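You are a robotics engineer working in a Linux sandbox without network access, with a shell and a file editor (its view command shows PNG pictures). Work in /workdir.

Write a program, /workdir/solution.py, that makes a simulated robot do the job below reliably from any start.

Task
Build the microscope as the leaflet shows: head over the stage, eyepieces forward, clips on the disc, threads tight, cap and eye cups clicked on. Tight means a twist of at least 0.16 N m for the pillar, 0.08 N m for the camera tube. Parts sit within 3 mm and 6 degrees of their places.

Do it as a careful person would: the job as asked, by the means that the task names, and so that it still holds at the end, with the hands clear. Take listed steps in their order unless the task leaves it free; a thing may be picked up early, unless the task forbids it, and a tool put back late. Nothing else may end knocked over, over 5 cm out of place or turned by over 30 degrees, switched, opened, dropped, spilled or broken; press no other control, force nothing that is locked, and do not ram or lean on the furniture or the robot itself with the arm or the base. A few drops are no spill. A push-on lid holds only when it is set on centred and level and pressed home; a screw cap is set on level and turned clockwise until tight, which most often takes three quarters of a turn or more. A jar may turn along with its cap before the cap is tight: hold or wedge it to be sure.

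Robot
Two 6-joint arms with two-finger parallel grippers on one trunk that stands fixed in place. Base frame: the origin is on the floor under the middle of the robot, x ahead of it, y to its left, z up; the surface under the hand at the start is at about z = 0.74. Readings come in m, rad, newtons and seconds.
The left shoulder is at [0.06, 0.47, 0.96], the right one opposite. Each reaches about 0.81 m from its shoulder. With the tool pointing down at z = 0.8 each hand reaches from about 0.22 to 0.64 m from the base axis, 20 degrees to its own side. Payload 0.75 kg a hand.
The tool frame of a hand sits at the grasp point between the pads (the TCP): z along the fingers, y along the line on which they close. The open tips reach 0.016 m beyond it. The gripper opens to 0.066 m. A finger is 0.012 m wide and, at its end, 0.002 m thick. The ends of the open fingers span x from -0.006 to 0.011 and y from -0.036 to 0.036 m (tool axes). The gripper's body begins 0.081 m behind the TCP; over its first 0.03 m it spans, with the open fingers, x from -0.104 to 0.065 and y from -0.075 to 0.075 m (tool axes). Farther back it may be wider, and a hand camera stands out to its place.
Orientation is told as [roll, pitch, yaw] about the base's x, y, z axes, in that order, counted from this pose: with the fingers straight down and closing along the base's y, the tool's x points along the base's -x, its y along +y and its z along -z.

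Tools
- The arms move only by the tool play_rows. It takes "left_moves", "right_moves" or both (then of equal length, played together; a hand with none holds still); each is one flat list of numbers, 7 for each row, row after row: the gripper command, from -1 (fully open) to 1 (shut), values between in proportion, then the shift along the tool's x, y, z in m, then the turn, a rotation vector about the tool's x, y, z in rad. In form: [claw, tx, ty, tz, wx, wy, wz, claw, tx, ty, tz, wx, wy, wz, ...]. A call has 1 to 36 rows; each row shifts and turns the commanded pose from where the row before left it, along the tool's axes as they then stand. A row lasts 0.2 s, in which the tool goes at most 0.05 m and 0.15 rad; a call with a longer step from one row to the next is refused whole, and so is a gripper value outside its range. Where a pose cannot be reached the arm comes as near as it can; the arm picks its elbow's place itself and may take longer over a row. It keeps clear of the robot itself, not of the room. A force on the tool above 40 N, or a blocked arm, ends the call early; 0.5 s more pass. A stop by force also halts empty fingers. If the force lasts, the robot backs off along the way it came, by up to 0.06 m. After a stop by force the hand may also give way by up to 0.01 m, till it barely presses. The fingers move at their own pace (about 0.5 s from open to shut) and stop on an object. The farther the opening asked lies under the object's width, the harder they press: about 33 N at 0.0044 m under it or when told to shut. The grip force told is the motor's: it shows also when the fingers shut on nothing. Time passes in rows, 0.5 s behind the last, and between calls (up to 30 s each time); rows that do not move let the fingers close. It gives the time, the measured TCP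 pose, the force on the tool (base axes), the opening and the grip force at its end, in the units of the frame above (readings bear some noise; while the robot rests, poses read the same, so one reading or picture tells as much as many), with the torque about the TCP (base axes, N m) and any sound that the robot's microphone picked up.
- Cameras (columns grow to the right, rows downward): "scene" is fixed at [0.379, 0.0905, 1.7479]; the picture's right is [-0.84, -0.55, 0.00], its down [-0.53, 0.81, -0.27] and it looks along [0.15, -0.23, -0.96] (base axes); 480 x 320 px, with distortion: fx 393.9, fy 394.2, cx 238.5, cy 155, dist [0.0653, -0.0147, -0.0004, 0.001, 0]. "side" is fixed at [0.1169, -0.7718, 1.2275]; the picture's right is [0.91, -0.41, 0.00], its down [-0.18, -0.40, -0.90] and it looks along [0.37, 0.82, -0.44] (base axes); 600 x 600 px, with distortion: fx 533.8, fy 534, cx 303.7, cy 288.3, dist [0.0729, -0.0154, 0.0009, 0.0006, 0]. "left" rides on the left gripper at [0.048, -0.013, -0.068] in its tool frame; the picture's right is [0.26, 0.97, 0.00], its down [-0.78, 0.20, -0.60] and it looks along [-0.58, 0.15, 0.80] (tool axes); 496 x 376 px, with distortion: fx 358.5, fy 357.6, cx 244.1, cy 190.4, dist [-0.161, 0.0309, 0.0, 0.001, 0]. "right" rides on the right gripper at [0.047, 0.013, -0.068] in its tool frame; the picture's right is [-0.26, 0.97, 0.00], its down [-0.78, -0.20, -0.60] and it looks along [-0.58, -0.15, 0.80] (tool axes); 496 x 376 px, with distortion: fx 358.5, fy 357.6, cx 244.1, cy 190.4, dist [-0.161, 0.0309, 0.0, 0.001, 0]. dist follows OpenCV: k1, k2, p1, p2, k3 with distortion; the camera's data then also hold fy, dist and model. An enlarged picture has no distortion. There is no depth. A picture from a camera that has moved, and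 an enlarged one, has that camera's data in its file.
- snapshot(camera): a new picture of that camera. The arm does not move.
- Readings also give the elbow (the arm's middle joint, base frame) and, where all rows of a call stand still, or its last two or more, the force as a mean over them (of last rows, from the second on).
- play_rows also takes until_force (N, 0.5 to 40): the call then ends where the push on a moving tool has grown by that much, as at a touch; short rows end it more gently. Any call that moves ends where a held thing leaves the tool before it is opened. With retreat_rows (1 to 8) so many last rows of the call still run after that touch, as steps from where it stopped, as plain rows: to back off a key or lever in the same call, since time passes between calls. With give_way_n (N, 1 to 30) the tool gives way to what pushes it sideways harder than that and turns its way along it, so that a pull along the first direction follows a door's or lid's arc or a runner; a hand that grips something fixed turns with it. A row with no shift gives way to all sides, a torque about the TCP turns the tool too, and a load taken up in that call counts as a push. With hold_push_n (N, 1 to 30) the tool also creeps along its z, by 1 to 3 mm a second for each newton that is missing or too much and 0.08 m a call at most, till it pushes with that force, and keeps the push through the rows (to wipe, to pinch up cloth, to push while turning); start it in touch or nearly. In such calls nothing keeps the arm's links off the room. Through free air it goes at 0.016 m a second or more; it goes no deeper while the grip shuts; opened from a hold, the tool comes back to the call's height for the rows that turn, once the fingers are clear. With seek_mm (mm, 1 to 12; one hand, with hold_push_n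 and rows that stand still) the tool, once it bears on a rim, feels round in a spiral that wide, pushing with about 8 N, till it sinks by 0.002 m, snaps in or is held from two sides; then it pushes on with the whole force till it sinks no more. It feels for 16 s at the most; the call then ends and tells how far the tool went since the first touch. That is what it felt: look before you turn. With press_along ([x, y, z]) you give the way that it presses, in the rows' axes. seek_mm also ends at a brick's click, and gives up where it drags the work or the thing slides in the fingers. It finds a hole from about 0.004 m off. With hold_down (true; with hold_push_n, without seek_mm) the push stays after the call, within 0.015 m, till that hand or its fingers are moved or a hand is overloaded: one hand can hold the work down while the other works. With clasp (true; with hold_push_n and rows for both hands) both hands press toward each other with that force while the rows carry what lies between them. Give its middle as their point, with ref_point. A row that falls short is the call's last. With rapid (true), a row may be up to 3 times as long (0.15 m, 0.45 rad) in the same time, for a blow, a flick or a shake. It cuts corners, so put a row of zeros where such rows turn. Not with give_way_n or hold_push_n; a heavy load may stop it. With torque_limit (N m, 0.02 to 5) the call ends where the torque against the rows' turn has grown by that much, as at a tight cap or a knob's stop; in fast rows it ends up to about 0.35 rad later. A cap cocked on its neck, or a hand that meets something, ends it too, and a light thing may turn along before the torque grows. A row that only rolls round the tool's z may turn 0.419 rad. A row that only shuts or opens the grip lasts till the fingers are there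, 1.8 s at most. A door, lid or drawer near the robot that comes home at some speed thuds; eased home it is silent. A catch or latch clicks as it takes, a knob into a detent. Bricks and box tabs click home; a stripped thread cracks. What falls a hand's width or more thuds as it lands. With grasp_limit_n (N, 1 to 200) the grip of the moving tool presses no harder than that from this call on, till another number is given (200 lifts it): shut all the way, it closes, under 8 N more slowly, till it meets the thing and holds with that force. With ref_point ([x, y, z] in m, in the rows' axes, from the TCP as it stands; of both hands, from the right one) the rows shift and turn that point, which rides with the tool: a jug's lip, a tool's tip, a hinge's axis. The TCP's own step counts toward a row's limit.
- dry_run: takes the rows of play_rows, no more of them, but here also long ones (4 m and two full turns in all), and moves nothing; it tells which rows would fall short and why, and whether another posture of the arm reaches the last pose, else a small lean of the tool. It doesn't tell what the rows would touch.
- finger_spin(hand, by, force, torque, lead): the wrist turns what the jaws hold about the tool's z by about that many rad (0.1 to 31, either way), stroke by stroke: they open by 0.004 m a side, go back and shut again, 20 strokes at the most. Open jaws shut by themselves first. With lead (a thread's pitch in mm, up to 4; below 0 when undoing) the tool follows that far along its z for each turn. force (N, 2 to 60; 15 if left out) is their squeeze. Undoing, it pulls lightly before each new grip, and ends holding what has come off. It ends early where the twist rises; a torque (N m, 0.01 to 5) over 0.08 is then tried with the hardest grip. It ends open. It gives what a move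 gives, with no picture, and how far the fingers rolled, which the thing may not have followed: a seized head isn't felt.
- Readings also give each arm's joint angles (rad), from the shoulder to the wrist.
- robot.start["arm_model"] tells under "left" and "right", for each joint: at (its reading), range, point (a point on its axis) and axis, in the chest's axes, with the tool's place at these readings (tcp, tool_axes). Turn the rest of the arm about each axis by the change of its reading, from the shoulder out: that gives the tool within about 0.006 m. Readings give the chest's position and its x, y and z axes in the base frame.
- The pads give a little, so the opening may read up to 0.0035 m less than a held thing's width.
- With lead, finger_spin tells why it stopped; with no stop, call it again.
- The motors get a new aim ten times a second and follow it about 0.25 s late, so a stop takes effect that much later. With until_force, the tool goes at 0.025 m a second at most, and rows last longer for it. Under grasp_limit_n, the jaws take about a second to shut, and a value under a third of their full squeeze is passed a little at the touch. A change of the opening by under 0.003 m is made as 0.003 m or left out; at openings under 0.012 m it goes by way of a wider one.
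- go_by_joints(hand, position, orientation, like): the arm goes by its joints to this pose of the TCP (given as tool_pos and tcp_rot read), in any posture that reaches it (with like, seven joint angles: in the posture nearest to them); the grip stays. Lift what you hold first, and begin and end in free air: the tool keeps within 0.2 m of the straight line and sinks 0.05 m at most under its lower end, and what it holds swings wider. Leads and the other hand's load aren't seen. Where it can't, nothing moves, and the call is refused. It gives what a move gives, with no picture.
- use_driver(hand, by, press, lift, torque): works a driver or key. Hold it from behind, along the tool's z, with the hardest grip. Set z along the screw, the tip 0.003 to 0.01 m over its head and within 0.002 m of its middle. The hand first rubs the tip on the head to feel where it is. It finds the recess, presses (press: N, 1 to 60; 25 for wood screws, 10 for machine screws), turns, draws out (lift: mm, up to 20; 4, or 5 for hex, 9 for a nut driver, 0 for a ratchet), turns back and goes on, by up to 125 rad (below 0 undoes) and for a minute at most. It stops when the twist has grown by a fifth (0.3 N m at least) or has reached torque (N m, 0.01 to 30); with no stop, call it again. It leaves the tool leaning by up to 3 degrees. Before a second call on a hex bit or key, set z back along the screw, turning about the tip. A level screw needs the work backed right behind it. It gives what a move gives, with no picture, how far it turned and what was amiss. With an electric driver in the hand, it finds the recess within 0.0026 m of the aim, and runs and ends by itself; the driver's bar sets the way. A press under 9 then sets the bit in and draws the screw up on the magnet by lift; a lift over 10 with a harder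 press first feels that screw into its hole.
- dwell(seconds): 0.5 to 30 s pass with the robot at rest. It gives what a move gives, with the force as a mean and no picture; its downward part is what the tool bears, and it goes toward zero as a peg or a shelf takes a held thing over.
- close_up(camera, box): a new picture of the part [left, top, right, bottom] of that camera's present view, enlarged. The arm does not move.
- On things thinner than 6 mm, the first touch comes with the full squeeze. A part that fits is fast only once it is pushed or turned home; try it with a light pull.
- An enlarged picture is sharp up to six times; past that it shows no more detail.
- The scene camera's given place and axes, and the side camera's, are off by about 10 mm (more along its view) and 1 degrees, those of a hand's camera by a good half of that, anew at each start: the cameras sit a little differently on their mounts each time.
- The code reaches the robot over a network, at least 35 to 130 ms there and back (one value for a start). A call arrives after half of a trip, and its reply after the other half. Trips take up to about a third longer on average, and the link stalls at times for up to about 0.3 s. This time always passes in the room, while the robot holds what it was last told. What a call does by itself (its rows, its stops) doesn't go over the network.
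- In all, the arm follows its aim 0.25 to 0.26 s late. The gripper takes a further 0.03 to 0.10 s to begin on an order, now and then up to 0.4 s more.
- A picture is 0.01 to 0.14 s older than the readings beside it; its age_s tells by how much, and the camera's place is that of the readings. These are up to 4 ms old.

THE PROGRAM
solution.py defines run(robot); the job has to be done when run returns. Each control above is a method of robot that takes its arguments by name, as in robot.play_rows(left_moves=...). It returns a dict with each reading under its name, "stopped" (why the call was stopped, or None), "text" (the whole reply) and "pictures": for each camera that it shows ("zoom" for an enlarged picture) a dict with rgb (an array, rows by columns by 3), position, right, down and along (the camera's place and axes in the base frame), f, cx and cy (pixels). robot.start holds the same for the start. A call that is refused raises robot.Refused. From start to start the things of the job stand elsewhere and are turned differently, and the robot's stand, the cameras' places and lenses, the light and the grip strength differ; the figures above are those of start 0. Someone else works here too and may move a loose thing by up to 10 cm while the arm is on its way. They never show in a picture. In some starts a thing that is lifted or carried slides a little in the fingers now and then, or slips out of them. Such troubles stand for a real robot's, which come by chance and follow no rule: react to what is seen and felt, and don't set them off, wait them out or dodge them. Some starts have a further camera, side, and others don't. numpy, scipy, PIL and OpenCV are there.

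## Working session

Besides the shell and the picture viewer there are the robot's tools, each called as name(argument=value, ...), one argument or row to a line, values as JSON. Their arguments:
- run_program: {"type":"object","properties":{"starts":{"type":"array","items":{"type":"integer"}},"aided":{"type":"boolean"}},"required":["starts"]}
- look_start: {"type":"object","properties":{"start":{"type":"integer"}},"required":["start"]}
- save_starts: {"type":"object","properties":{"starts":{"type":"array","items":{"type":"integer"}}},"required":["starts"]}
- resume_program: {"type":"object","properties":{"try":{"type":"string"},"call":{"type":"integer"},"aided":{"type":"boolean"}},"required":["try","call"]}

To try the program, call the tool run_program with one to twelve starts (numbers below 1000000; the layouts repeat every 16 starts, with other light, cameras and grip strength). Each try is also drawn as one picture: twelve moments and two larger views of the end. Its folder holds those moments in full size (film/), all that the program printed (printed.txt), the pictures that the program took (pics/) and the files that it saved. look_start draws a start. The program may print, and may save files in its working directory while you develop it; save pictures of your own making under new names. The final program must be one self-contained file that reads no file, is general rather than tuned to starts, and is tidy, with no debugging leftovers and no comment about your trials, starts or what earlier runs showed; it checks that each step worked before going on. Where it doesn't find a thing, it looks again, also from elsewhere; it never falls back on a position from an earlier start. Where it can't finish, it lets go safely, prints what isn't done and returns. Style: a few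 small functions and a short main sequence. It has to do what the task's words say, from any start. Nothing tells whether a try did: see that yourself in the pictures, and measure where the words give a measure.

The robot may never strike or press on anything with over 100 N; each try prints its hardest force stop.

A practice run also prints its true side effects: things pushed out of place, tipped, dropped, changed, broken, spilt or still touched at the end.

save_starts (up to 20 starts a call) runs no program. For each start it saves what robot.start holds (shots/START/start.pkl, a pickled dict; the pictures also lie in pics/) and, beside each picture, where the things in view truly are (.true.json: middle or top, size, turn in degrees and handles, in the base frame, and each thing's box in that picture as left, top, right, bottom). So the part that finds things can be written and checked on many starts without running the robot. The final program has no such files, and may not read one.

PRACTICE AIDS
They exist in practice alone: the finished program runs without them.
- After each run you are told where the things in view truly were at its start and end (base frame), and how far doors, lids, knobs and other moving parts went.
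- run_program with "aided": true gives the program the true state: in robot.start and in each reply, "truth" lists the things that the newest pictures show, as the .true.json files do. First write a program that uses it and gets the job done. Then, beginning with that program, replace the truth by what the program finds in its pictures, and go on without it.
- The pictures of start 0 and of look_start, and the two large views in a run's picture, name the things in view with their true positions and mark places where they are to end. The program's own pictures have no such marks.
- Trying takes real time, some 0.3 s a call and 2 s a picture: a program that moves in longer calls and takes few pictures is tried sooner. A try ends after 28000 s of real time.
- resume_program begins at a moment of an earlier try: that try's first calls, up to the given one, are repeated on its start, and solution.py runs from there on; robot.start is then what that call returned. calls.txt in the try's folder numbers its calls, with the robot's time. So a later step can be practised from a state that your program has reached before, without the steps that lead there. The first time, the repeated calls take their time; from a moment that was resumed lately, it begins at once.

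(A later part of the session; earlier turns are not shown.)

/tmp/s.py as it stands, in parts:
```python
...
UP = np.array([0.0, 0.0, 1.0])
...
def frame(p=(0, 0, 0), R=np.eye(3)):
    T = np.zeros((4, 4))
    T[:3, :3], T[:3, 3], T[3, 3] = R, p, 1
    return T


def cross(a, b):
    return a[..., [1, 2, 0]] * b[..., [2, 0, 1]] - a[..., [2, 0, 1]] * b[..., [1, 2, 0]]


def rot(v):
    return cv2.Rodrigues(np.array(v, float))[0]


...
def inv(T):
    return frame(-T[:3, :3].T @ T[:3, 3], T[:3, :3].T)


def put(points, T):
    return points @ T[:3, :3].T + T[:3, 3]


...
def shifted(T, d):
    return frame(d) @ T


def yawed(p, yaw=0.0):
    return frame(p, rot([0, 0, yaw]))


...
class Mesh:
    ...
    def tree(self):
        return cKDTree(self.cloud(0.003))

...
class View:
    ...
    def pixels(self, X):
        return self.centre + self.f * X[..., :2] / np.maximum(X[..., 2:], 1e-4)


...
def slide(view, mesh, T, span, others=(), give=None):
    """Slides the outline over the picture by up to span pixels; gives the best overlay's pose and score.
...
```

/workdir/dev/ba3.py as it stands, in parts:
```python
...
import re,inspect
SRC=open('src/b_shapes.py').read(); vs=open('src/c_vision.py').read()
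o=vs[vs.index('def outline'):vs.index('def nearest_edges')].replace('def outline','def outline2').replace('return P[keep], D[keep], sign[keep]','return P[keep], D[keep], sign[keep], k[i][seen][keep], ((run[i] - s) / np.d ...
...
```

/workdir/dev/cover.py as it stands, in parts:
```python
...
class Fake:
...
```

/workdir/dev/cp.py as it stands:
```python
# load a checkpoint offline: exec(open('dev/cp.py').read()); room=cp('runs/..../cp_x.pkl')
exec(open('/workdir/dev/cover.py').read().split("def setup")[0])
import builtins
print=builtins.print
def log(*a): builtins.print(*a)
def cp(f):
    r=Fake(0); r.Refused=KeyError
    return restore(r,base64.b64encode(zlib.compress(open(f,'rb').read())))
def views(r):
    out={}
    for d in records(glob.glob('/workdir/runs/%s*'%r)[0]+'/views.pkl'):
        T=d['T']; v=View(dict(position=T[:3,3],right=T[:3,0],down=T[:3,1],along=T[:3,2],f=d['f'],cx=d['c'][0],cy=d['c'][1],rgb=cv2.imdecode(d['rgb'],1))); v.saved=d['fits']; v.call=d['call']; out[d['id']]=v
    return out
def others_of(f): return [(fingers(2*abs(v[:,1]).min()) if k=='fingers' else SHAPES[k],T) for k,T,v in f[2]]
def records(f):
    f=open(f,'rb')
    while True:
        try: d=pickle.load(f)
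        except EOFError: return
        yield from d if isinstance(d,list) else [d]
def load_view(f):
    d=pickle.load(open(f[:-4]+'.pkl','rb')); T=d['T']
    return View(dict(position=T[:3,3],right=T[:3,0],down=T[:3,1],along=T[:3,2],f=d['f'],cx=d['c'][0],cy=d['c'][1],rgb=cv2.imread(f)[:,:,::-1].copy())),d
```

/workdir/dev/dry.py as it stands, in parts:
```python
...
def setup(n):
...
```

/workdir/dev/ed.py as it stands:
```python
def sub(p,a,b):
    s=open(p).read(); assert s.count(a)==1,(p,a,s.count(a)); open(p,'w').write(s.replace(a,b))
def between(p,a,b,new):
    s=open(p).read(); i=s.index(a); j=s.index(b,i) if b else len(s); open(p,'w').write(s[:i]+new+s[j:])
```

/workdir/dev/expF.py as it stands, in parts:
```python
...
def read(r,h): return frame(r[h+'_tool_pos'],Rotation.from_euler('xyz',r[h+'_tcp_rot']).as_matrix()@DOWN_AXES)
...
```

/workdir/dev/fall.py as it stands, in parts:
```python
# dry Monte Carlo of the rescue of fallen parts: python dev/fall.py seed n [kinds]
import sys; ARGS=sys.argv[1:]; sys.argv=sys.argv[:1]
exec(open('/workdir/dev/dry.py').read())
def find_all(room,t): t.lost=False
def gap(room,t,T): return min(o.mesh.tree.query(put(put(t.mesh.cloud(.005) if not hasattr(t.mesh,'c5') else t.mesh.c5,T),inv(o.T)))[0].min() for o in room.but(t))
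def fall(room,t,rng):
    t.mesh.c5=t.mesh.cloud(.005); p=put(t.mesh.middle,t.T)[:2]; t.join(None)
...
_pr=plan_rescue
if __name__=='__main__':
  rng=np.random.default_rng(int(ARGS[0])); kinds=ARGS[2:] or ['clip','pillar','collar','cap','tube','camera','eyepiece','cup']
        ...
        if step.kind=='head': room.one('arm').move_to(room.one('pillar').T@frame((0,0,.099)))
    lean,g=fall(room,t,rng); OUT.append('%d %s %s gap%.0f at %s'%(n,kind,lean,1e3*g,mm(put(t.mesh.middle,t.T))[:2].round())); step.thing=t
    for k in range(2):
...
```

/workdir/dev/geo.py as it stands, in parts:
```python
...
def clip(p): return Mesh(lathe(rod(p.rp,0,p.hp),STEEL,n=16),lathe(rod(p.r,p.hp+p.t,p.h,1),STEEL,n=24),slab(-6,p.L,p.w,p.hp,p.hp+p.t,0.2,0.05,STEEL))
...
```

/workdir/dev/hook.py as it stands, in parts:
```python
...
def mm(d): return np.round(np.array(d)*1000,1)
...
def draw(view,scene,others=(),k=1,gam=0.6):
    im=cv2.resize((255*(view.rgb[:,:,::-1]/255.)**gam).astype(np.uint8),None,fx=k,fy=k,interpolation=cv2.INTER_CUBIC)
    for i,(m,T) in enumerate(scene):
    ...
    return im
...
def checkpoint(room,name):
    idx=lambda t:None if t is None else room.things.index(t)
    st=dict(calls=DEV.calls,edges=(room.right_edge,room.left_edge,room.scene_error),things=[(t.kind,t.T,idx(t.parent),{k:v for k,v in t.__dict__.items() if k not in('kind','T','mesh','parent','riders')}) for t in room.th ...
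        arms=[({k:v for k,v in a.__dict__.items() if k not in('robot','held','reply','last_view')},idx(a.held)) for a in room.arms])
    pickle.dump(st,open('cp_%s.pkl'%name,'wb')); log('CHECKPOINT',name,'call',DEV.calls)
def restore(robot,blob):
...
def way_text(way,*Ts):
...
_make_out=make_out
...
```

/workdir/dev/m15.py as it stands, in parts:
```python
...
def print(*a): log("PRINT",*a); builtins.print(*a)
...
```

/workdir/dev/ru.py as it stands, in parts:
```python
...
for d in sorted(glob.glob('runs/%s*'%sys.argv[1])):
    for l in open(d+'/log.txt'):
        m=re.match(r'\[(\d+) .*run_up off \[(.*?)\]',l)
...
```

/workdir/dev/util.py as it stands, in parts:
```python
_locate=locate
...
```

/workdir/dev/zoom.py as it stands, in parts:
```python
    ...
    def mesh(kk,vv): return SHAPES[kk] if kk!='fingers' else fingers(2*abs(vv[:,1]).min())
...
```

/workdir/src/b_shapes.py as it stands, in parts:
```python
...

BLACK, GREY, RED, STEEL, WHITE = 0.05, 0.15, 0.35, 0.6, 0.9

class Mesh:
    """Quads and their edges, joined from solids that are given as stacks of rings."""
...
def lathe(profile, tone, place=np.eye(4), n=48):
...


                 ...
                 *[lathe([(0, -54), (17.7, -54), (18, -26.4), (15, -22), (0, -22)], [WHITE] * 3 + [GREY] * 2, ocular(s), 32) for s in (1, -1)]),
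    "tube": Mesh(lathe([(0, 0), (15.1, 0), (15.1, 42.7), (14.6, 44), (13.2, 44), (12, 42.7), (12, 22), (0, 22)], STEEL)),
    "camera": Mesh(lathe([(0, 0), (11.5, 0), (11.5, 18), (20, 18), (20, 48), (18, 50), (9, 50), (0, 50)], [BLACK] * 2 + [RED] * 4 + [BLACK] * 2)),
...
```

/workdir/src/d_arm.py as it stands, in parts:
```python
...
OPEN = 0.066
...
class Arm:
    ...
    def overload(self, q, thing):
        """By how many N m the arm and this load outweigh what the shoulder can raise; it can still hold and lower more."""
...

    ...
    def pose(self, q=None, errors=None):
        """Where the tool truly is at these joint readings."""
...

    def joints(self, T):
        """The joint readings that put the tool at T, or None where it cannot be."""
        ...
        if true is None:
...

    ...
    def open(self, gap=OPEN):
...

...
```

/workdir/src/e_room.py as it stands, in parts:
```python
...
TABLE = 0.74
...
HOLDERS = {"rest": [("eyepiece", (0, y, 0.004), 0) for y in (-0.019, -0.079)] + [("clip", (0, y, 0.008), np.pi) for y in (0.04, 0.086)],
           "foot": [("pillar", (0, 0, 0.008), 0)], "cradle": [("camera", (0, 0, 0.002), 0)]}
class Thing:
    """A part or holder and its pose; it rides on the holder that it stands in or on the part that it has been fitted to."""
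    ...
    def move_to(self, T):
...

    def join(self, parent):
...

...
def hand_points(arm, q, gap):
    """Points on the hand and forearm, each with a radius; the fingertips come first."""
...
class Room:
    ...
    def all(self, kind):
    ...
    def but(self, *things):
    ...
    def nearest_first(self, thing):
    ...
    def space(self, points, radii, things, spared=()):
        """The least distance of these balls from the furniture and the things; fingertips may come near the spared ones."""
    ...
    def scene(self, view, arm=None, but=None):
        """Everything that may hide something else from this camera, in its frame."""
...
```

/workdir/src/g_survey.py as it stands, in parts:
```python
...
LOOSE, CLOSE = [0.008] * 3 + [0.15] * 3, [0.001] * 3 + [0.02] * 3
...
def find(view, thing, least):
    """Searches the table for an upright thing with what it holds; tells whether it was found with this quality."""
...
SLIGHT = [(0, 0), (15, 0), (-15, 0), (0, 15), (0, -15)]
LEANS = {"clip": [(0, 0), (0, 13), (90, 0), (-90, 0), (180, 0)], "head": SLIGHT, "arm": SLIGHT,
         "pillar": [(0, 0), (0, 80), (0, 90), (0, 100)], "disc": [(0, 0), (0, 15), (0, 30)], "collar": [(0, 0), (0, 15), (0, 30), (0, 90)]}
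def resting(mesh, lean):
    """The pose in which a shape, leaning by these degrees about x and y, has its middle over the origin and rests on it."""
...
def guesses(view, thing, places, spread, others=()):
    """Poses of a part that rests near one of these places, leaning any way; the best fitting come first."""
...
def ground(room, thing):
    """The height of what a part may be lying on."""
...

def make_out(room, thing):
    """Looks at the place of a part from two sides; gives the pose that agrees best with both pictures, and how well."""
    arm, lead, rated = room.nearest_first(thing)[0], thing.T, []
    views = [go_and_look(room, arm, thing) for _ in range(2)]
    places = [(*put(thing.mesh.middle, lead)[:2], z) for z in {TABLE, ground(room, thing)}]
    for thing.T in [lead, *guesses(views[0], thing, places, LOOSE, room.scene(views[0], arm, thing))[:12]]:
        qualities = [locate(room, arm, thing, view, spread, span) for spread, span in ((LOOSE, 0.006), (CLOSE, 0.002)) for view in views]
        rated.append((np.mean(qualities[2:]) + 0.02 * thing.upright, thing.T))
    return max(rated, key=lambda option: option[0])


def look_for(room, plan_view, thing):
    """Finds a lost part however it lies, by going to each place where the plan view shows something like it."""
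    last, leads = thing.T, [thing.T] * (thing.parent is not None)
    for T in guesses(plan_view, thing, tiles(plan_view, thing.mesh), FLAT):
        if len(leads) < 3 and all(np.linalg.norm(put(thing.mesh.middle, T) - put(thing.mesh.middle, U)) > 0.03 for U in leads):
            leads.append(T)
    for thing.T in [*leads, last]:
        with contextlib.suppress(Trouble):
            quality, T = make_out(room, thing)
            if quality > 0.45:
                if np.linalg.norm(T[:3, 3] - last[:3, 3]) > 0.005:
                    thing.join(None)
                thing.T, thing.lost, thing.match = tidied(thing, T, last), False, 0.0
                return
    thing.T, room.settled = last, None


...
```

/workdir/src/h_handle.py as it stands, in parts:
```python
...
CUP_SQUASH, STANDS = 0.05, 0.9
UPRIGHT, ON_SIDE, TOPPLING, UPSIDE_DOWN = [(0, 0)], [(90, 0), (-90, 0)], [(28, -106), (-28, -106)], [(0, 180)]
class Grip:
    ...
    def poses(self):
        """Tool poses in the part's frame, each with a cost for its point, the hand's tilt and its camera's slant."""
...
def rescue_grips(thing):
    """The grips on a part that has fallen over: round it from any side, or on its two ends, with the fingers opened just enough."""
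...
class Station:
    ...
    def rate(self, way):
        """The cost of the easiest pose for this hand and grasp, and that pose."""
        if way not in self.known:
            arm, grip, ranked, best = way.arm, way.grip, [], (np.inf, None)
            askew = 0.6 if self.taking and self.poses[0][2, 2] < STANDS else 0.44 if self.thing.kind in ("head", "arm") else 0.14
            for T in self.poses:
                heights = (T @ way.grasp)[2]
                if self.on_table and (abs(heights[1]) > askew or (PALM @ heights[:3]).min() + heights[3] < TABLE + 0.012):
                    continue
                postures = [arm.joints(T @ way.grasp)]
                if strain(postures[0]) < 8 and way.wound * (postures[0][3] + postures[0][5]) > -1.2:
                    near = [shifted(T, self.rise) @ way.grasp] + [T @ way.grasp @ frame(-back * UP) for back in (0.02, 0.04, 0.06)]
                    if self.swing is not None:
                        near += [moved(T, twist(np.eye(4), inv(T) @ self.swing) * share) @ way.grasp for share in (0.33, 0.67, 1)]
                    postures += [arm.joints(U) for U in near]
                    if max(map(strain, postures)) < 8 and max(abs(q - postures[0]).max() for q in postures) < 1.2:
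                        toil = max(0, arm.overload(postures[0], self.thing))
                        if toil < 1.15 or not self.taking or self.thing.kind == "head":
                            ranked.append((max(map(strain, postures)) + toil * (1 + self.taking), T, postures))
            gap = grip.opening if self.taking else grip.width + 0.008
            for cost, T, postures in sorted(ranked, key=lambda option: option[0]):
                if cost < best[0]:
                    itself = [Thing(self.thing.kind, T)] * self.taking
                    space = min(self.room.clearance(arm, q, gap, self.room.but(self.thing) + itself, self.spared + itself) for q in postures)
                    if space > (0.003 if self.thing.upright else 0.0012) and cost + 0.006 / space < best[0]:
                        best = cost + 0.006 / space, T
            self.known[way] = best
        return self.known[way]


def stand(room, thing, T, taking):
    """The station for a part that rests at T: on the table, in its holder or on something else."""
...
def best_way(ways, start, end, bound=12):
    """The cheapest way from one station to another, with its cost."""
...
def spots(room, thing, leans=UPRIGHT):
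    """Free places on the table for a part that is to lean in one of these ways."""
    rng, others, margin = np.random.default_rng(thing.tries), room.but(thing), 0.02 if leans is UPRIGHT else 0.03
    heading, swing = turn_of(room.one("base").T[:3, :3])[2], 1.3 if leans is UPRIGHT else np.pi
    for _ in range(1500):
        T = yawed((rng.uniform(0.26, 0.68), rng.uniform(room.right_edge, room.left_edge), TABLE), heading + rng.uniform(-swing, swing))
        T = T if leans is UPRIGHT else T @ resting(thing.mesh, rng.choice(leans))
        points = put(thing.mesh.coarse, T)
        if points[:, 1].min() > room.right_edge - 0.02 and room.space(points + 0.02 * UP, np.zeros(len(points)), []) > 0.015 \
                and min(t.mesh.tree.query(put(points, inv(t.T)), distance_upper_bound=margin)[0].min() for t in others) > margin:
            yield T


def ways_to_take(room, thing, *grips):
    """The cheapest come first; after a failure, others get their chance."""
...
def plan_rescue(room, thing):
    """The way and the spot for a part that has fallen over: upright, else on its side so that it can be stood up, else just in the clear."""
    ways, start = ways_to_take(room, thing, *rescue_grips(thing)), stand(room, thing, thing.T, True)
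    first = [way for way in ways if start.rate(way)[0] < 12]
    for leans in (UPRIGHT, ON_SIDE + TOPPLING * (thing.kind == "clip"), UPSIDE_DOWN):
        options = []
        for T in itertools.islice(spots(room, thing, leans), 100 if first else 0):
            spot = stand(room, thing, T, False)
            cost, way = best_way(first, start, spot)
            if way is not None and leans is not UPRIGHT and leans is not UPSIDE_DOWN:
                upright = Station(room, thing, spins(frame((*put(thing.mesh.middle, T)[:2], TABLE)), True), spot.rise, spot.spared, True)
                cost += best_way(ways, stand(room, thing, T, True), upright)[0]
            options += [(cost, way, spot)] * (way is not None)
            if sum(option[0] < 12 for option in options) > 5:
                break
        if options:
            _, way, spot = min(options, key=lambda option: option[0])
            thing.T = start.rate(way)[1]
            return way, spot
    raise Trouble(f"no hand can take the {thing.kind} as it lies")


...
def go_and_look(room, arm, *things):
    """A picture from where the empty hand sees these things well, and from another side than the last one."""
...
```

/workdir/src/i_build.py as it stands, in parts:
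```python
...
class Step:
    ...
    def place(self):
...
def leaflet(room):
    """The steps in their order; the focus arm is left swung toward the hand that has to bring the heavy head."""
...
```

```bash
cd /workdir && cat > /tmp/e4.py <<'E'
exec(open('dev/ed.py').read())
H='src/h_handle.py'
sub(H,'''for leans in (UPRIGHT, ON_SIDE + TOPPLING * (thing.kind == "clip"), UPSIDE_DOWN):''','''for leans in (UPRIGHT, TOPPLING if thing.kind == "clip" and thing.T[2, 2] < -0.5 else ON_SIDE, UPSIDE_DOWN):''')
sub(H,'leans is not UPRIGHT and leans is not UPSIDE_DOWN:','leans is ON_SIDE:')
sub(H,'best_way(ways, stand(room, thing, T, True), upright)[0]','best_way(ways, upright, stand(room, thing, T, True))[0]')
sub(H,'100 if first else 0','(100 if leans is ON_SIDE else 40) * bool(first)')
sub('dev/fall.py','def find_all(room,t): t.lost=False','''def find_all(room,t):
    t.lost=False
    if t.kind=='clip' and -.5<t.T[2,2]<-.1: z=t.T[:3,2]; t.T=yawed((*put(t.mesh.middle,t.T)[:2],TABLE),np.arctan2(z[1],z[0])+np.pi/2)@resting(t.mesh,(90,0))''')
E
python /tmp/e4.py; (timeout 400 python dev/fall.py 1 32 > /tmp/f1.txt 2>&1 &  timeout 400 python dev/fall.py 2 32 > /tmp/f2.txt 2>&1; wait); cat /tmp/f1.txt /tmp/f2.txt | sort -k2,2 | cut -c1-130 | sed 's/no hand can take the \w* as it lies/NOGRIP/g' | grep -v "^[0-9]* \(collar\|tube\|eyep\|cap\|cup\).* OK [0-2]\?[0-9]s"; wc -l /tmp/f?.txt
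```

```text
1 camera (0, 90) gap3 at [ 722. -203.] !!NOGRIP !!NOGRIP 0s
10 camera (0, 90) gap3 at [ 637. -234.] R60^> R45^> R50^(1.0) OK 7s
12 camera (0, 90) gap2 at [ 688. -163.] !!NOGRIP !!NOGRIP 0s
4 camera (0, 90) gap2 at [ 636. -179.] R120^> R45^> R50^(0.9) OK 7s
6 camera (0, 90) gap3 at [ 717. -253.] !!NOGRIP !!NOGRIP 0s
7 camera (0, 90) gap3 at [708. -27.] !!NOGRIP !!NOGRIP 0s
9 camera (0, 180) gap3 at [ 672. -216.] R120^> R45^> R50^(1.0) OK 6s
9 camera (0, 90) gap8 at [ 685. -279.] R45^> R50^(1.0) OK 1s
12 clip (0, 158) gap42 at [211.   8.] !!NOGRIP !!NOGRIP 1s
13 clip (-90, 0) gap12 at [300.  84.] L45^> L30^(1.8) OK 2s
14 clip (-90, 0) gap2 at [306. -38.] L90^> L45^f> L40^(1.1) OK 5s
4 clip (0, 158) gap2 at [304.  14.] L165^> L180> L180> L180> L180> L180> !!no hand can bring the clip to its place L180> L180> L15
4 clip (0, 158) gap2 at [313.  17.] L180> L180> L180> L180> L180> L180> !!no hand can bring the clip to its place L180> L180> L150
7 clip (0, 158) gap2 at [299. -43.] L180> L180> L180> L180> L180> L180> !!no hand can bring the clip to its place L180> L150^> L45
8 clip (-90, 0) gap2 at [321. -32.] L45^f> L30> L40^(1.3) OK 5s
8 clip (0, 158) gap2 at [323. -13.] L150^> L180> L180> L180> L180> L180> !!no hand can bring the clip to its place L180> L180> L15
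14 eyepiece (0, 90) gap47 at [ 211. -170.] !!NOGRIP !!NOGRIP 1
10 pillar (0, 90) gap3 at [676. 165.] !!NOGRIP !!NOGRIP 1s
10 pillar (0, 90) gap3 at [739.  72.] !!NOGRIP !!NOGRIP 0s
11 pillar (0, 90) gap2 at [623. 148.] !!NOGRIP !!NOGRIP 1s
11 pillar (0, 90) gap5 at [641.  74.] !!NOGRIP !!NOGRIP 0s
11 pillar (0, 90) gap9 at [722.  54.] !!NOGRIP !!NOGRIP 0s
12 pillar (0, 90) gap113 at [689. 220.] !!NOGRIP !!NOGRIP 1s
4 pillar (0, 90) gap3 at [625. 137.] !!NOGRIP !!NOGRIP 0s
4 pillar (0, 90) gap33 at [740. 103.] !!NOGRIP !!NOGRIP 0s
  32 /tmp/f1.txt
  32 /tmp/f2.txt
  64 total
```

```bash
cd /workdir && cat > /tmp/e5.py <<'E'
exec(open('dev/ed.py').read())
H='src/h_handle.py'
sub(H,'(100 if leans is ON_SIDE else 40) * bool(first)','(40 if leans is UPRIGHT else 120) * bool(first)')
sub(H,'''rng, others, margin = np.random.default_rng(thing.tries), room.but(thing),''','''rng, others, margin = np.random.default_rng(int(room.arms[0].reply["clock"])), room.but(thing),''')
E
python /tmp/e5.py; cat > dev/t.py <<'E'
import sys; sys.argv=['x','1','0']
exec(open('/workdir/dev/fall.py').read())
def diag(room,t,tag):
    st=stand(room,t,t.T,True); W=ways_to_take(room,t,*rescue_grips(t)); ok=[w for w in W if st.rate(w)[0]<12]; rows=[]
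    if not ok:
      for w in W:
        if w.wound<0: continue
        for T in st.poses:
            h=(T@w.grasp)[2]
            if abs(h[1])>.75: continue
            q=w.arm.joints(T@w.grasp)
            if q is None: continue
            qs=[q]+[w.arm.joints(U) for U in (shifted(T,.03*UP)@w.grasp,T@w.grasp@frame(-.06*UP))]
            if any(x is None for x in qs): continue
            it=[Thing(t.kind,T)]; P,R=hand_points(w.arm,q,w.grip.opening)
            sp={o.kind:room.space(P+[0,0,0],R,[o],it) for o in room.but(t)}; f=room.space(P,R,[],it); k=min(sp,key=sp.get)
            rows.append((min(f,sp[k]),'%s askew%.2f strain%.1f ov%.1f furn%.0f %s%.0f'%(way_text(w).split()[0],h[1],max(map(strain,qs)),w.arm.overload(q,t),1e3*f,k,1e3*sp[k])))
    builtins.print(tag,'ok',len(ok),'kin',len(rows),[r[1] for r in sorted(rows)[::-1][:2]])
for seed in (1,2):
  rng=np.random.default_rng(seed); kinds=['clip','pillar','collar','cap','tube','camera','eyepiece','cup']
  for i in range(32):
    n=int(rng.integers(16)); kind=kinds[i%8]; room=setup(n)
    for step in leaflet(room):
        t=next(t for t in room.all(step.kind) if not t.fitted)
        if step.kind==kind: break
        t.move_to(step.place()); t.join(step.target)
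    lean,g=fall(room,t,rng)
    if kind in('pillar','camera'): diag(room,t,'%d %s %s'%(n,kind,mm(put(t.mesh.middle,t.T))[:2].round()))
def lying(thing,mid,axis):
    z=np.array(axis,float); z/=np.linalg.norm(z); y=np.cross(z,UP) if abs(z[2])<.99 else np.array([0,1.,0]); y/=np.linalg.norm(y); x=np.cross(y,z); R=np.c_[x,y,z]
    return frame(np.array(mid)/1000-R@thing.mesh.middle,R)
C=[(44,'cap',[303.4,-6.8,752],[.7,-.72,-.02]),(44,'tube',[374.7,-210.8,754.3],[-.93,.36,0]),(44,'pillar',[586.5,28.5,753.6],[-.71,.7,0]),(44,'camera',[652.5,-211.6,758.2],[-.57,-.82,0]),(44,'cup',[430.2,-185.6,746.3],[0,0,-1]),
(45,'eyepiece',[398.8,30.1,751.8],[-.7,.71,0]),(45,'camera',[551.1,-183.2,762.8],[0,0,-1]),(45,'cup',[238.3,-132.1,753.2],[.14,.97,.22]),(46,'cup',[356.3,-195.8,747.3],[-.06,.07,-1]),(47,'pillar',[646.3,107.8,753.9],[.09,1,0]),(47,'eyepiece',[331.7,-50.3,754.4],[.1,-.99,0]),(45,'pillar',[666.1,21.3,753.8],[.99,.14,0])]
for s,k,m,a in C:
    r=Fake(0); r.Refused=KeyError; room=restore(r,base64.b64encode(zlib.compress(open('runs/052_start%d/cp_%s.pkl'%(s,k),'rb').read()))); t=[t for t in room.all(k) if t.lost][-1]; t.T=lying(t,m,a); t.lost=False; diag(room,t,'%d %s'%(s,k))
E
python dev/t.py 2>&1 | cut -c1-200
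```

```text
Traceback (most recent call last):
  File "/workdir/dev/t.py", line 28, in <module>
    if kind in('pillar','camera'): diag(room,t,'%d %s %s'%(n,kind,mm(put(t.mesh.middle,t.T))[:2].round()))
                                   ~~~~^^^^^^^^^^^^^^^^^^^^^^^^^^^^^^^^^^^^^^^^^^^^^^^^^^^^^^^^^^^^^^^^^^^
  File "/workdir/dev/t.py", line 4, in diag
    st=stand(room,t,t.T,True); W=ways_to_take(room,t,*rescue_grips(t)); ok=[w for w in W if st.rate(w)[0]<12]; rows=[]
                                 ~~~~~~~~~~~~^^^^^^^^^^^^^^^^^^^^^^^^^
  File "<string>", line 1284, in ways_to_take
  File "<string>", line 1284, in <genexpr>
  File "numpy/random/_generator.pyx", line 1098, in numpy.random._generator.Generator.uniform
  File "numpy/random/_common.pyx", line 635, in numpy.random._common.cont
  File "numpy/random/_common.pyx", line 433, in numpy.random._common.check_constraint
ValueError: high - low < 0
```

```bash
cd /workdir && sed -i 's/    st=stand(room,t,t.T,True); W=/    t.tries=1; st=stand(room,t,t.T,True); W=/' dev/t.py && python dev/t.py 2>&1 | cut -c1-200
```

```text
4 pillar [625. 137.] ok 0 kin 51 ['L75^ askew0.50 strain0.9 ov-0.2 furn0 base0', 'L60^ askew0.50 strain1.0 ov-0.1 furn-1 base-1']
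4 camera [ 636. -179.] ok 4 kin 0 []
11 pillar [722.  54.] ok 0 kin 0 []
1 camera [ 722. -203.] ok 0 kin 16 ['R90 askew-0.71 strain1.5 ov-0.8 furn5 cradle5', 'R75^ askew0.71 straininf ov-0.9 furn4 base4']
11 pillar [641.  74.] ok 0 kin 19 ['L45^ askew0.26 straininf ov0.4 furn-6 head-11', 'L30^ askew0.50 straininf ov0.1 furn-19 base-19']
6 camera [ 717. -253.] ok 0 kin 31 ['R90 askew-0.00 straininf ov-0.7 furn20 cradle15', 'R90 askew-0.00 straininf ov-0.7 furn21 cradle13']
12 pillar [689. 220.] ok 0 kin 135 ['L105 askew-0.00 strain1.2 ov0.1 furn-16 base-16', 'L120 askew-0.00 strain1.2 ov0.4 furn-17 base-17']
9 camera [ 685. -279.] ok 8 kin 0 []
11 pillar [623. 148.] ok 0 kin 54 ['L60^ askew0.26 strain1.2 ov0.1 furn1 base1', 'L60 askew-0.26 straininf ov0.2 furn3 head-0']
7 camera [708. -27.] ok 0 kin 0 []
10 pillar [676. 165.] ok 0 kin 111 ['L120 askew-0.00 strain1.1 ov0.3 furn-8 head-9', 'L120^ askew0.00 strain1.3 ov0.3 furn-9 base-9']
10 camera [ 637. -234.] ok 14 kin 0 []
4 pillar [740. 103.] ok 0 kin 0 []
12 camera [ 688. -163.] ok 0 kin 56 ['R45^ askew0.26 straininf ov-0.9 furn16 cradle3', 'R45^ askew0.50 strain1.8 ov-0.9 furn13 cradle1']
10 pillar [739.  72.] ok 0 kin 0 []
9 camera [ 672. -216.] ok 9 kin 0 []
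44 cap ok 11 kin 0 []
44 tube ok 33 kin 0 []
44 pillar ok 0 kin 114 ['L60 askew0.50 strain1.3 ov0.3 furn6 head-3', 'L45^ askew-0.26 straininf ov0.6 furn9 head-4']
44 camera ok 0 kin 98 ['R90^ askew-0.50 straininf ov-1.1 furn8 base8', 'R75^ askew-0.50 strain0.6 ov-1.7 furn7 arm1']
44 cup ok 12 kin 0 []
45 eyepiece ok 24 kin 0 []
45 camera ok 7 kin 0 []
45 cup ok 23 kin 0 []
46 cup ok 12 kin 0 []
47 pillar ok 0 kin 42 ['L60^ askew0.50 strain1.1 ov-0.2 furn-1 head-8', 'L60 askew-0.26 straininf ov0.3 furn10 head-9']
47 eyepiece ok 13 kin 0 []
45 pillar ok 0 kin 2 ['L135^ askew0.71 straininf ov0.4 furn-19 head-41', 'L135 askew-0.71 straininf ov0.4 furn-16 head-43']
```

```bash
cd /workdir && cat > /tmp/e6.py <<'E'
exec(open('dev/ed.py').read())
H='src/h_handle.py'
sub(H,'''                    if space > (0.003 if self.thing.upright else 0.0012) and cost + 0.006 / space < best[0]:
                        best = cost + 0.006 / space, T
''','''                    cost += 0.006 / space if space > 0.003 else 5 - 1000 * space if fallen and space > -0.004 else np.inf
                    best = min(best, (cost, T), key=lambda option: option[0])
''')
sub(H,'''            askew = 0.6 if self.taking and self.poses[0][2, 2] < STANDS else 0.44''','''            fallen = self.taking and self.poses[0][2, 2] < STANDS
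            askew = 0.6 if fallen else 0.44''')
sub('src/b_shapes.py','''"tube": Mesh(lathe([(0, 0), (15.1, 0), (15.1, 42.7), (14.6, 44), (13.2, 44), (12, 42.7), (12, 22), (0, 22)], STEEL)),''',
'''"tube": Mesh(lathe([(0, 20), (11.2, 20), (11.2, 0), (15.1, 0), (15.1, 9), (15.1, 42.7), (14.6, 44), (13.2, 44), (12, 42.7), (12, 22), (0, 22)],
                       [KNURLED] * 4 + [STEEL] * 7)),''')
sub('src/b_shapes.py','BLACK, GREY, RED, STEEL, WHITE = 0.05, 0.15, 0.35, 0.6, 0.9','BLACK, GREY, RED, KNURLED, STEEL, WHITE = 0.05, 0.15, 0.35, 0.55, 0.6, 0.9')
sub('src/g_survey.py','(90, 0), (-90, 0), (180, 0)]','(90, 0), (-90, 0), (0, 158), (0, 180)]')
E
python /tmp/e6.py; cat > dev/mo.py <<'E'
# offline make_out on saved views: python dev/mo.py run kinds...
exec(open('/workdir/dev/cp.py').read())
def cases(run,kinds):
    d=glob.glob('/workdir/runs/%s*'%run)[0]; L=open(d+'/log.txt').read().split('\n'); V=None; ck=None
    for i,l in enumerate(L):
        if 'CHECKPOINT' in l: ck=l.split()[3]
        if 'LOOKFOR' in l: kind=l.split()[3]; prev=int(l[1:].split()[0]); first=True
        if ' make_out' in l and '] ' in l[:16]:
            c=int(l[1:].split()[0]); a=[np.array(x.split(),float) for x in re.findall(r'\[([^\]s]*)\]',l)]
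            if kind in kinds and first:
                V=V or views(run); vs=[v for v in V.values() if prev<v.call<=c and kind in v.saved][:2]
                tr=next((x for x in L[i:] if 'LOOKED' in x),''); yield d+'/cp_%s.pkl'%ck,kind,a[0],a[1],vs,'%s c%d %s'%(run[-2:],c,tr[tr.find('TRUE'):] if 'TRUE' in tr else '')
            prev=c; first=False
def lying(thing,mid,axis):
    z=np.array(axis,float); z/=np.linalg.norm(z); y=np.cross(z,UP) if abs(z[2])<.99 else np.array([0,1.,0]); y/=np.linalg.norm(y); x=np.cross(y,z); R=np.c_[x,y,z]
    return frame(np.array(mid)/1000-R@thing.mesh.middle,R)
def locate(*a): return _locate(*a)
if __name__=='__main__':
  ims=[]
  for run in sys.argv[1].split(','):
    for f,kind,mid,axis,vs,tag in cases(run,sys.argv[2:]):
        if len(vs)<2: continue
        room=cp(f); t=min(room.all(kind),key=lambda t:np.linalg.norm(t.T[:2,3]-mid[:2]/1000)-t.lost); t.T=lying(t,mid,axis); it=iter(vs); go_and_look=lambda *a:next(it)
        for a in room.arms: a.gap=OPEN; a.held=None
        t0=time.time(); q,T=_make_out(room,t); print(kind,'q%.2f'%q,mm(put(t.mesh.middle,T)),T[:3,2],'tilt %.0f'%np.degrees(np.arccos(T[2,2])),tag,'%.0fs'%(time.time()-t0),flush=True)
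        for v in vs:
            U=inv(v.T)@T; im=draw(v,[(t.mesh,U)],k=2,gam=.8); u,w=(2*v.pixels(put(t.mesh.middle,U))).astype(int); u=np.clip(u,125,866); w=np.clip(w,125,624)
            im=im[w-125:w+125,u-125:u+125].copy(); cv2.putText(im,tag[:8]+' %.2f'%q,(3,12),0,.45,(0,255,255),1); ims.append(im)
  while len(ims)%6: ims.append(ims[0]*0)
  cv2.imwrite('pics/m.png',np.vstack([np.hstack(ims[i:i+6]) for i in range(0,len(ims),6)]))
E
python dev/mo.py 052_start44,052_start45,052_start46,052_start47 tube clip 2>&1 | cut -c1-160
```

```text
Traceback (most recent call last):
  File "/workdir/dev/mo.py", line 25, in <module>
    t0=time.time(); q,T=_make_out(room,t); print(kind,'q%.2f'%q,mm(put(t.mesh.middle,T)),T[:3,2],'tilt %.0f'%np.degrees(np.arccos(T[2,2])),tag,'%.0fs'%(time.tim
                        ~~~~~~~~~^^^^^^^^
  File "<string>", line 1099, in make_out
  File "/workdir/dev/mo.py", line 17, in locate
    def locate(*a): return _locate(*a)
                           ^^^^^^^
NameError: name '_locate' is not defined. Did you mean: 'locate'?
```

View /workdir/pics/m.png

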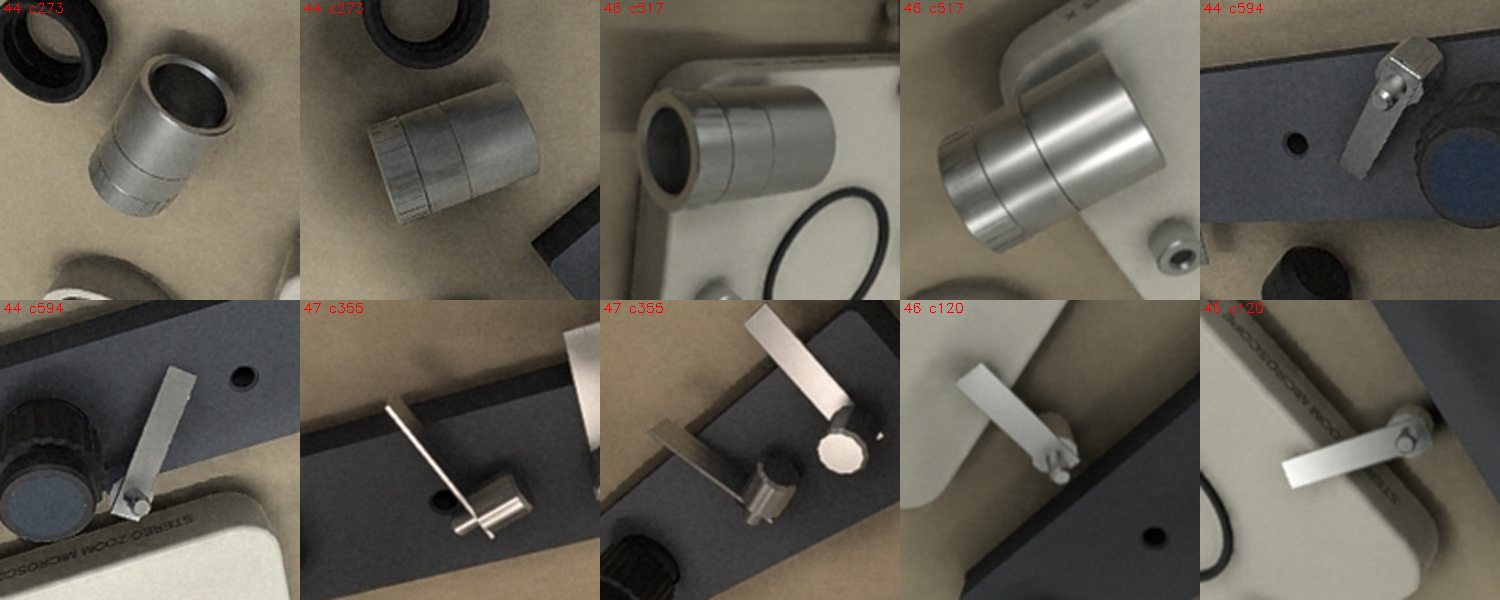

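```bash
cd /workdir && sed -i '/^def locate(\*a)/d; s/_make_out(room,t)/make_out(room,t)/' dev/mo.py && python dev/mo.py 052_start44,052_start45,052_start46,052_start47 tube clip 2>&1 | cut -c1-160
```

```text
 make_out [ 362.1 -227.9  759.3] [0.25 0.94 0.21] -> q0.73 [ 374.7 -210.8  754.5] [-0.93  0.36  0.  ]
tube q0.73 [ 374.7 -210.8  754.5] [-0.93  0.36  0.  ] tilt 90 44 c273 TRUE [ 364. -210.  755.] tilt 90 8s
 make_out [361.  -46.3 747.8] [-0.16  0.15  0.98] -> q0.76 [359.5 -45.3 761.5] [ 0.28 -0.26 -0.92]
clip q0.76 [359.5 -45.3 761.5] [ 0.28 -0.26 -0.92] tilt 157 44 c594 TRUE [348. -46. 762.] tilt 158 5s
 make_out [373.7 -50.7 750.8] [-0. -0.  1.] -> q0.75 [371.7 -50.  762.1] [ 0.19 -0.3  -0.94]
clip q0.75 [371.7 -50.  762.1] [ 0.19 -0.3  -0.94] tilt 159 44 c655 TRUE [361. -50. 762.] tilt 158 6s
 make_out [ 422.7 -181.5  762. ] [ 0. -0. -1.] -> q0.47 [ 440.7 -125.8  766.5] [0.15 0.4  0.9 ]
tube q0.47 [ 440.7 -125.8  766.5] [0.15 0.4  0.9 ] tilt 25 44 c731 TRUE [ 362. -216.  755.] tilt 90 7s
 make_out [310.7  17.4 750.9] [ 0. -0.  1.] -> q0.61 [325.7  29.1 756. ] [-0.01  0.05  1.  ]
clip q0.61 [325.7  29.1 756. ] [-0.01  0.05  1.  ] tilt 3 45 c329 TRUE [330.  38. 759.] tilt 0 5s
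 make_out [ 362.7 -162.9  762. ] [ 0. -0. -1.] -> q0.70 [ 363.7 -162.5  760.7] [0.   0.01 1.  ]
tube q0.70 [ 363.7 -162.5  760.7] [0.   0.01 1.  ] tilt 0 45 c703 TRUE [ 382. -142.  762.] tilt 0 6s
 make_out [382.7 -49.5 750.9] [ 0.  0. -1.] -> q0.68 [385.5 -48.6 756. ] [-0.01  0.12 -0.99]
clip q0.68 [385.5 -48.6 756. ] [-0.01  0.12 -0.99] tilt 173 46 c120 TRUE [396. -49. 757.] tilt 159 6s
 make_out [ 418.4 -148.6  755.1] [-0.06  1.   -0.  ] -> q0.51 [ 413.8 -142.5  775.8] [ 0.1  -0.99 -0.06]
tube q0.51 [ 413.8 -142.5  775.8] [ 0.1  -0.99 -0.06] tilt 93 46 c517 TRUE [ 427. -143.  777.] tilt 88 9s
 make_out [ 373.8 -163.1  762. ] [ 0. -0. -1.] -> q0.62 [ 373.9 -162.9  761.4] [0.01 0.   1.  ]
tube q0.62 [ 373.9 -162.9  761.4] [0.01 0.   1.  ] tilt 1 47 c120 TRUE [ 364. -153.  762.] tilt 0 7s
 make_out [348.6  28.5 746.5] [-0.48  0.88 -0.  ] -> q0.47 [356.4  45.2 750.2] [-0.06  0.19  0.98]
clip q0.47 [356.4  45.2 750.2] [-0.06  0.19  0.98] tilt 11 47 c355 TRUE [333.  36. 761.] tilt 90 5s
 make_out [349.1  31.4 750.9] [-0. -0.  1.] -> q0.43 [366.5  41.1 751.2] [-0.   -0.01 -1.  ]
clip q0.43 [366.5  41.1 751.2] [-0.   -0.01 -1.  ] tilt 179 47 c380 TRUE [333.  36. 761.] tilt 90 5s
```

View /workdir/pics/m.png

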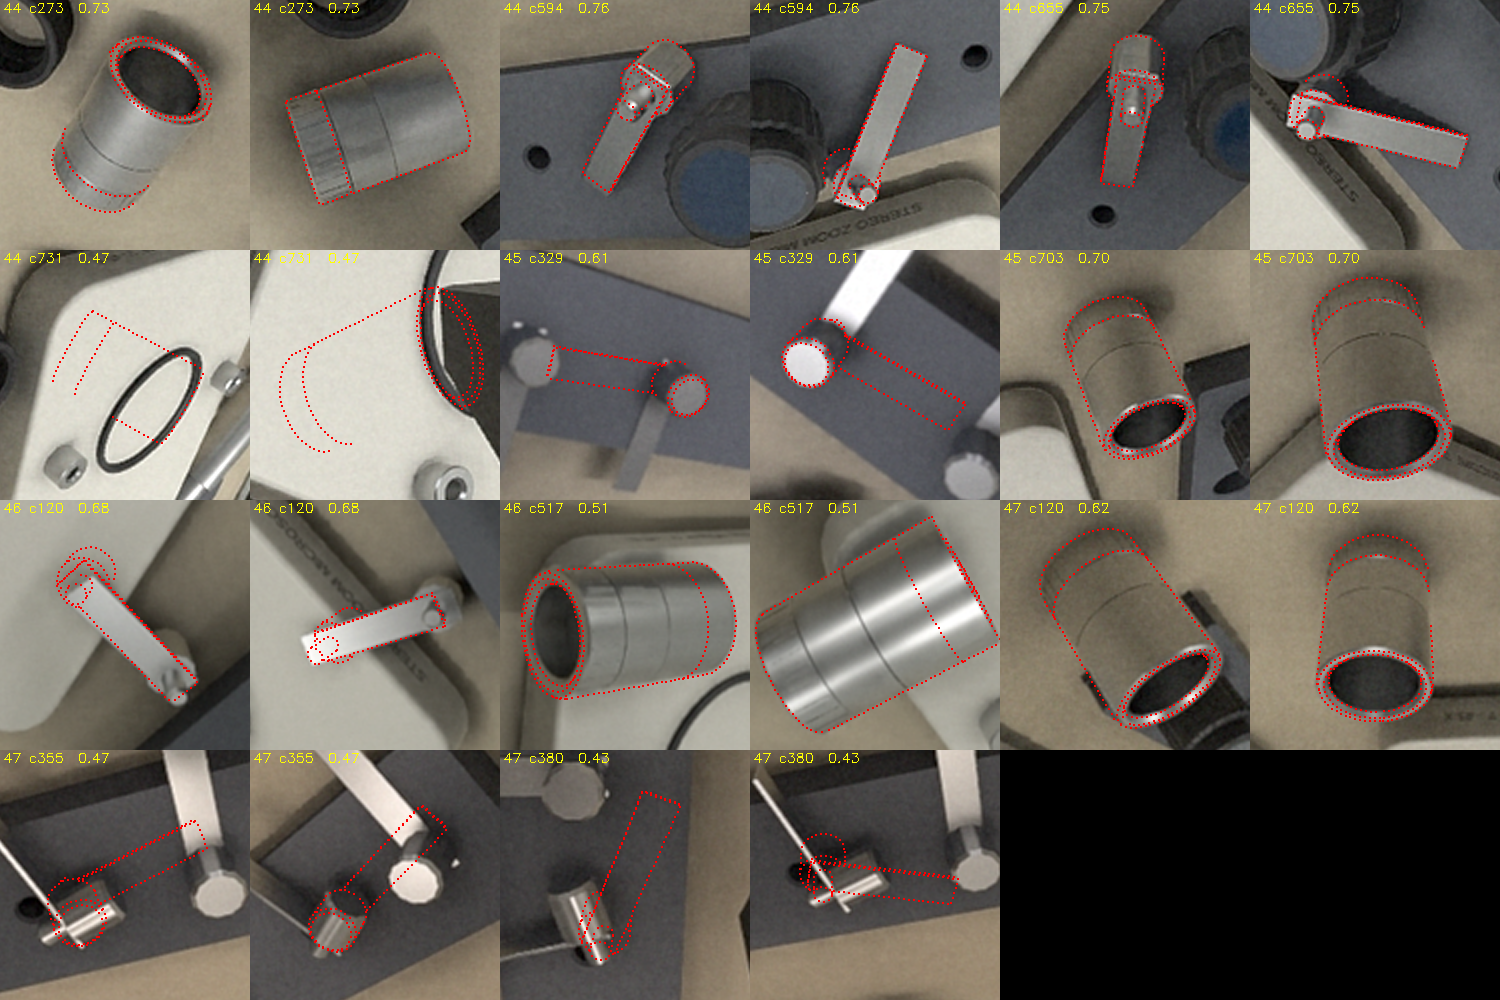

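```bash
cd /workdir && cat > /tmp/e7.py <<'E'
exec(open('dev/ed.py').read())
G='src/g_survey.py'
between(G,'def make_out(room, thing):','def look_for(','''def agreement(room, arm, thing, views, T):
    """Fits a part to these pictures from one pose; gives how well it agrees with them and with the other parts' places, and the pose."""
    thing.T = T
    for spread, span in ((LOOSE, 0.006), (CLOSE, 0.002)):
        for view in views:
            locate(room, arm, thing, view, spread, span)
    scores = [slide(view, thing.mesh, inv(view.T) @ thing.T, 2, room.scene(view, arm, thing))[1] for view in views]
    points = put(thing.mesh.tree.data[::5], thing.T)
    overlap = max(np.mean(t.mesh.tree.query(put(points, inv(t.T)), distance_upper_bound=0.002)[0] < 1) for t in room.but(thing) if t.kind not in HOLDERS)
    return np.mean(scores) * (1 - overlap) + 0.01 * thing.upright, thing.T


def make_out(room, thing):
    """Looks at the place of a part from two sides; gives the pose that agrees best with both pictures, and how well."""
    arm, lead, middle = room.nearest_first(thing)[0], thing.T, frame(thing.mesh.middle * [1, 1, 0.8 if thing.kind == "clip" else 1])
    views = [go_and_look(room, arm, thing) for _ in range(2)]
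    places = [(*put(thing.mesh.middle, lead)[:2], z) for z in {TABLE, ground(room, thing)}]
    starts = [T for view in views for T in guesses(view, thing, places, LOOSE, room.scene(view, arm, thing))[:10]]
    best = max((agreement(room, arm, thing, views, T) for T in (lead, *starts)), key=lambda option: option[0])
    turned = [best[1] @ middle @ frame(R=rot(np.pi * axis)) @ inv(middle) for axis in np.eye(3)]
    return max(best, *(agreement(room, arm, thing, views, T) for T in turned), key=lambda option: option[0])


''')
E
python /tmp/e7.py; sed -i 's/t0=time.time(); q,T=make_out/log=lambda *a:0; t0=time.time(); q,T=make_out/' dev/mo.py; sed -i "s#cv2.imwrite('pics/m.png'#cv2.imwrite(os.environ.get('OUT','pics/m.png')#; 2a import os" dev/mo.py
(OUT=pics/m2.png python dev/mo.py 052_start44,052_start46,052_start47 cap cup camera eyepiece collar pillar disc > /tmp/f2.txt 2>&1 & python dev/mo.py 052_start44,052_start45,052_start46,052_start47 tube clip >/tmp/f1.txt 2>&1; wait); cat /tmp/f1.txt /tmp/f2.txt | sed 's/  */ /g' | cut -c1-140
```

```text
tube q0.40 [ 374.7 -210.8 754.5] [-0.93 0.36 0. ] tilt 90 44 c273 TRUE [ 364. -210. 755.] tilt 90 16s
clip q0.89 [358.4 -42.5 757. ] [ 0.33 -0.23 -0.92] tilt 157 44 c594 TRUE [348. -46. 762.] tilt 158 11s
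clip q0.67 [371.7 -50. 762.1] [ 0.19 -0.3 -0.94] tilt 159 44 c655 TRUE [361. -50. 762.] tilt 158 13s
tube q0.43 [ 440.7 -125.5 764.2] [0.2 0.42 0.88] tilt 28 44 c731 TRUE [ 362. -216. 755.] tilt 90 15s
clip q0.77 [325.7 29.1 756. ] [-0.01 0.05 1. ] tilt 3 45 c329 TRUE [330. 38. 759.] tilt 0 11s
tube q0.47 [ 363.7 -162.5 760.7] [0. 0.01 1. ] tilt 0 45 c703 TRUE [ 382. -142. 762.] tilt 0 13s
clip q0.51 [396.9 -55.8 747.4] [-0.19 -0.98 0.03] tilt 88 46 c120 TRUE [396. -49. 757.] tilt 159 13s
tube q0.32 [ 414.1 -142.4 775.5] [-0.11 0.99 0.05] tilt 87 46 c517 TRUE [ 427. -143. 777.] tilt 88 19s
tube q0.53 [ 373.9 -162.8 761.5] [0.01 0. 1. ] tilt 1 47 c120 TRUE [ 364. -153. 762.] tilt 0 14s
clip q0.77 [360.7 48.5 750.6] [ 0.06 -0.19 0.98] tilt 11 47 c355 TRUE [333. 36. 761.] tilt 90 11s
clip q0.59 [366.5 41.1 751.2] [-0. -0.01 -1. ] tilt 179 47 c380 TRUE [333. 36. 761.] tilt 90 11s
cap q0.78 [303.4 -6.8 752. ] [ 0.7 -0.72 -0.02] tilt 91 44 c120 TRUE [293. -7. 753.] tilt 90 12s
disc q0.55 [367.1 138.6 743. ] [0. 0.01 1. ] tilt 1 44 c194 TRUE [359. 140. 744.] tilt 0 5s
pillar q0.39 [586.1 28.7 753.5] [-0.71 0.71 0.02] tilt 89 44 c349 TRUE [581. 15. 754.] tilt 90 13s
pillar q0.37 [587.3 26.7 752. ] [-0.7 0.71 0.01] tilt 89 44 c365 TRUE [581. 15. 754.] tilt 90 12s
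camera q0.48 [ 652.5 -211.6 758.3] [-0.57 -0.82 0. ] tilt 90 44 c435 TRUE [ 641. -211. 760.] tilt 90 11s
collar q0.85 [282.7 -47.6 746.8] [-0.02 -0.02 -1. ] tilt 178 44 c510 TRUE [272. -48. 747.] tilt 0 9s
cup q0.72 [ 430.2 -185.6 746.2] [-0.01 0.03 -1. ] tilt 178 44 c725 TRUE [ 420. -186. 748.] tilt 180 14s
eyepiece q0.34 [378.7 -70.9 751.2] [1. 0.02 0.03] tilt 88 44 c814 TRUE [ 347. -136. 765.] tilt 0 17s
eyepiece q0.44 [635.2 223.6 759.3] [-0.7 0.01 -0.71] tilt 135 44 c844 TRUE [ 347. -136. 765.] tilt 0 11s
disc q0.61 [281.4 88.3 742.5] [-0. 0.01 1. ] tilt 1 46 c196 TRUE [294. 88. 744.] tilt 0 6s
cup q0.62 [ 356.3 -195.8 747.3] [-0.06 0.07 -1. ] tilt 175 46 c277 TRUE [ 370. -197. 750.] tilt 173 13s
collar q0.74 [263.9 -56.4 745.7] [-0.02 -0. -1. ] tilt 179 46 c351 TRUE [277. -58. 747.] tilt 0 9s
pillar q0.45 [600.4 18.1 772.1] [-0.55 -0.83 0.12] tilt 83 46 c432 TRUE [613. 18. 772.] tilt 83 17s
eyepiece q0.18 [336.5 -96.2 755.4] [0.82 0.51 0.25] tilt 75 46 c595 TRUE [343. -84. 777.] tilt 0 15s
eyepiece q0.47 [605. 222. 749.9] [ 0.98 -0.03 0.19] tilt 79 46 c625 TRUE [343. -84. 777.] tilt 0 12s
eyepiece q0.45 [605.3 219.5 744.9] [ 0.99 -0.06 0.12] tilt 83 46 c653 TRUE [343. -84. 777.] tilt 0 11s
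pillar q0.34 [646.3 107.9 753.9] [ 0.09 1. -0.01] tilt 91 47 c201 TRUE [634. 120. 755.] tilt 90 13s
collar q0.82 [304.1 -38.9 747. ] [-0.02 -0. -1. ] tilt 179 47 c276 TRUE [293. -30. 747.] tilt 0 8s
camera q0.63 [ 743.9 -101.9 761. ] [ 0. -0. -1.] tilt 180 47 c468 9s
eyepiece q0.21 [402.8 -20.6 760.2] [ 0.21 -0.97 -0.14] tilt 98 47 c538 15s
eyepiece q0.48 [331.3 -50.2 754.7] [ 0.11 -0.99 0.01] tilt 89 47 c574 12s
disc q0.95 [318.7 12.7 752.8] [-0.35 -0.02 0.94] tilt 21 47 c648 5s
collar q0.56 [293.8 -44.2 746.1] [-0. -0.02 -1. ] tilt 179 47 c656 9s
cap q0.99 [ 278.8 -103.7 747. ] [-0.03 -0.01 -1. ] tilt 178 47 c738 8s
cap q0.98 [ 343.4 -170.8 749.8] [ 0.34 0.94 -0.01] tilt 90 47 c794 9s
cup q0.70 [ 361.5 -268.8 746.9] [0.01 0.03 1. ] tilt 2 47 c800 12s
cup q0.75 [ 361.8 -266.2 745.1] [-0.01 -0.02 1. ] tilt 2 47 c806 13s
eyepiece q0.28 [303.3 -85.4 761.5] [-0.17 0.67 0.72] tilt 44 47 c854 16s
cap q0.82 [280.8 -97.1 752.1] [-0.65 0.76 -0.02] tilt 91 47 c872 9s
cup q0.74 [ 372.8 -199.7 746.2] [ 0.02 0.01 -1. ] tilt 179 47 c988 13s
```

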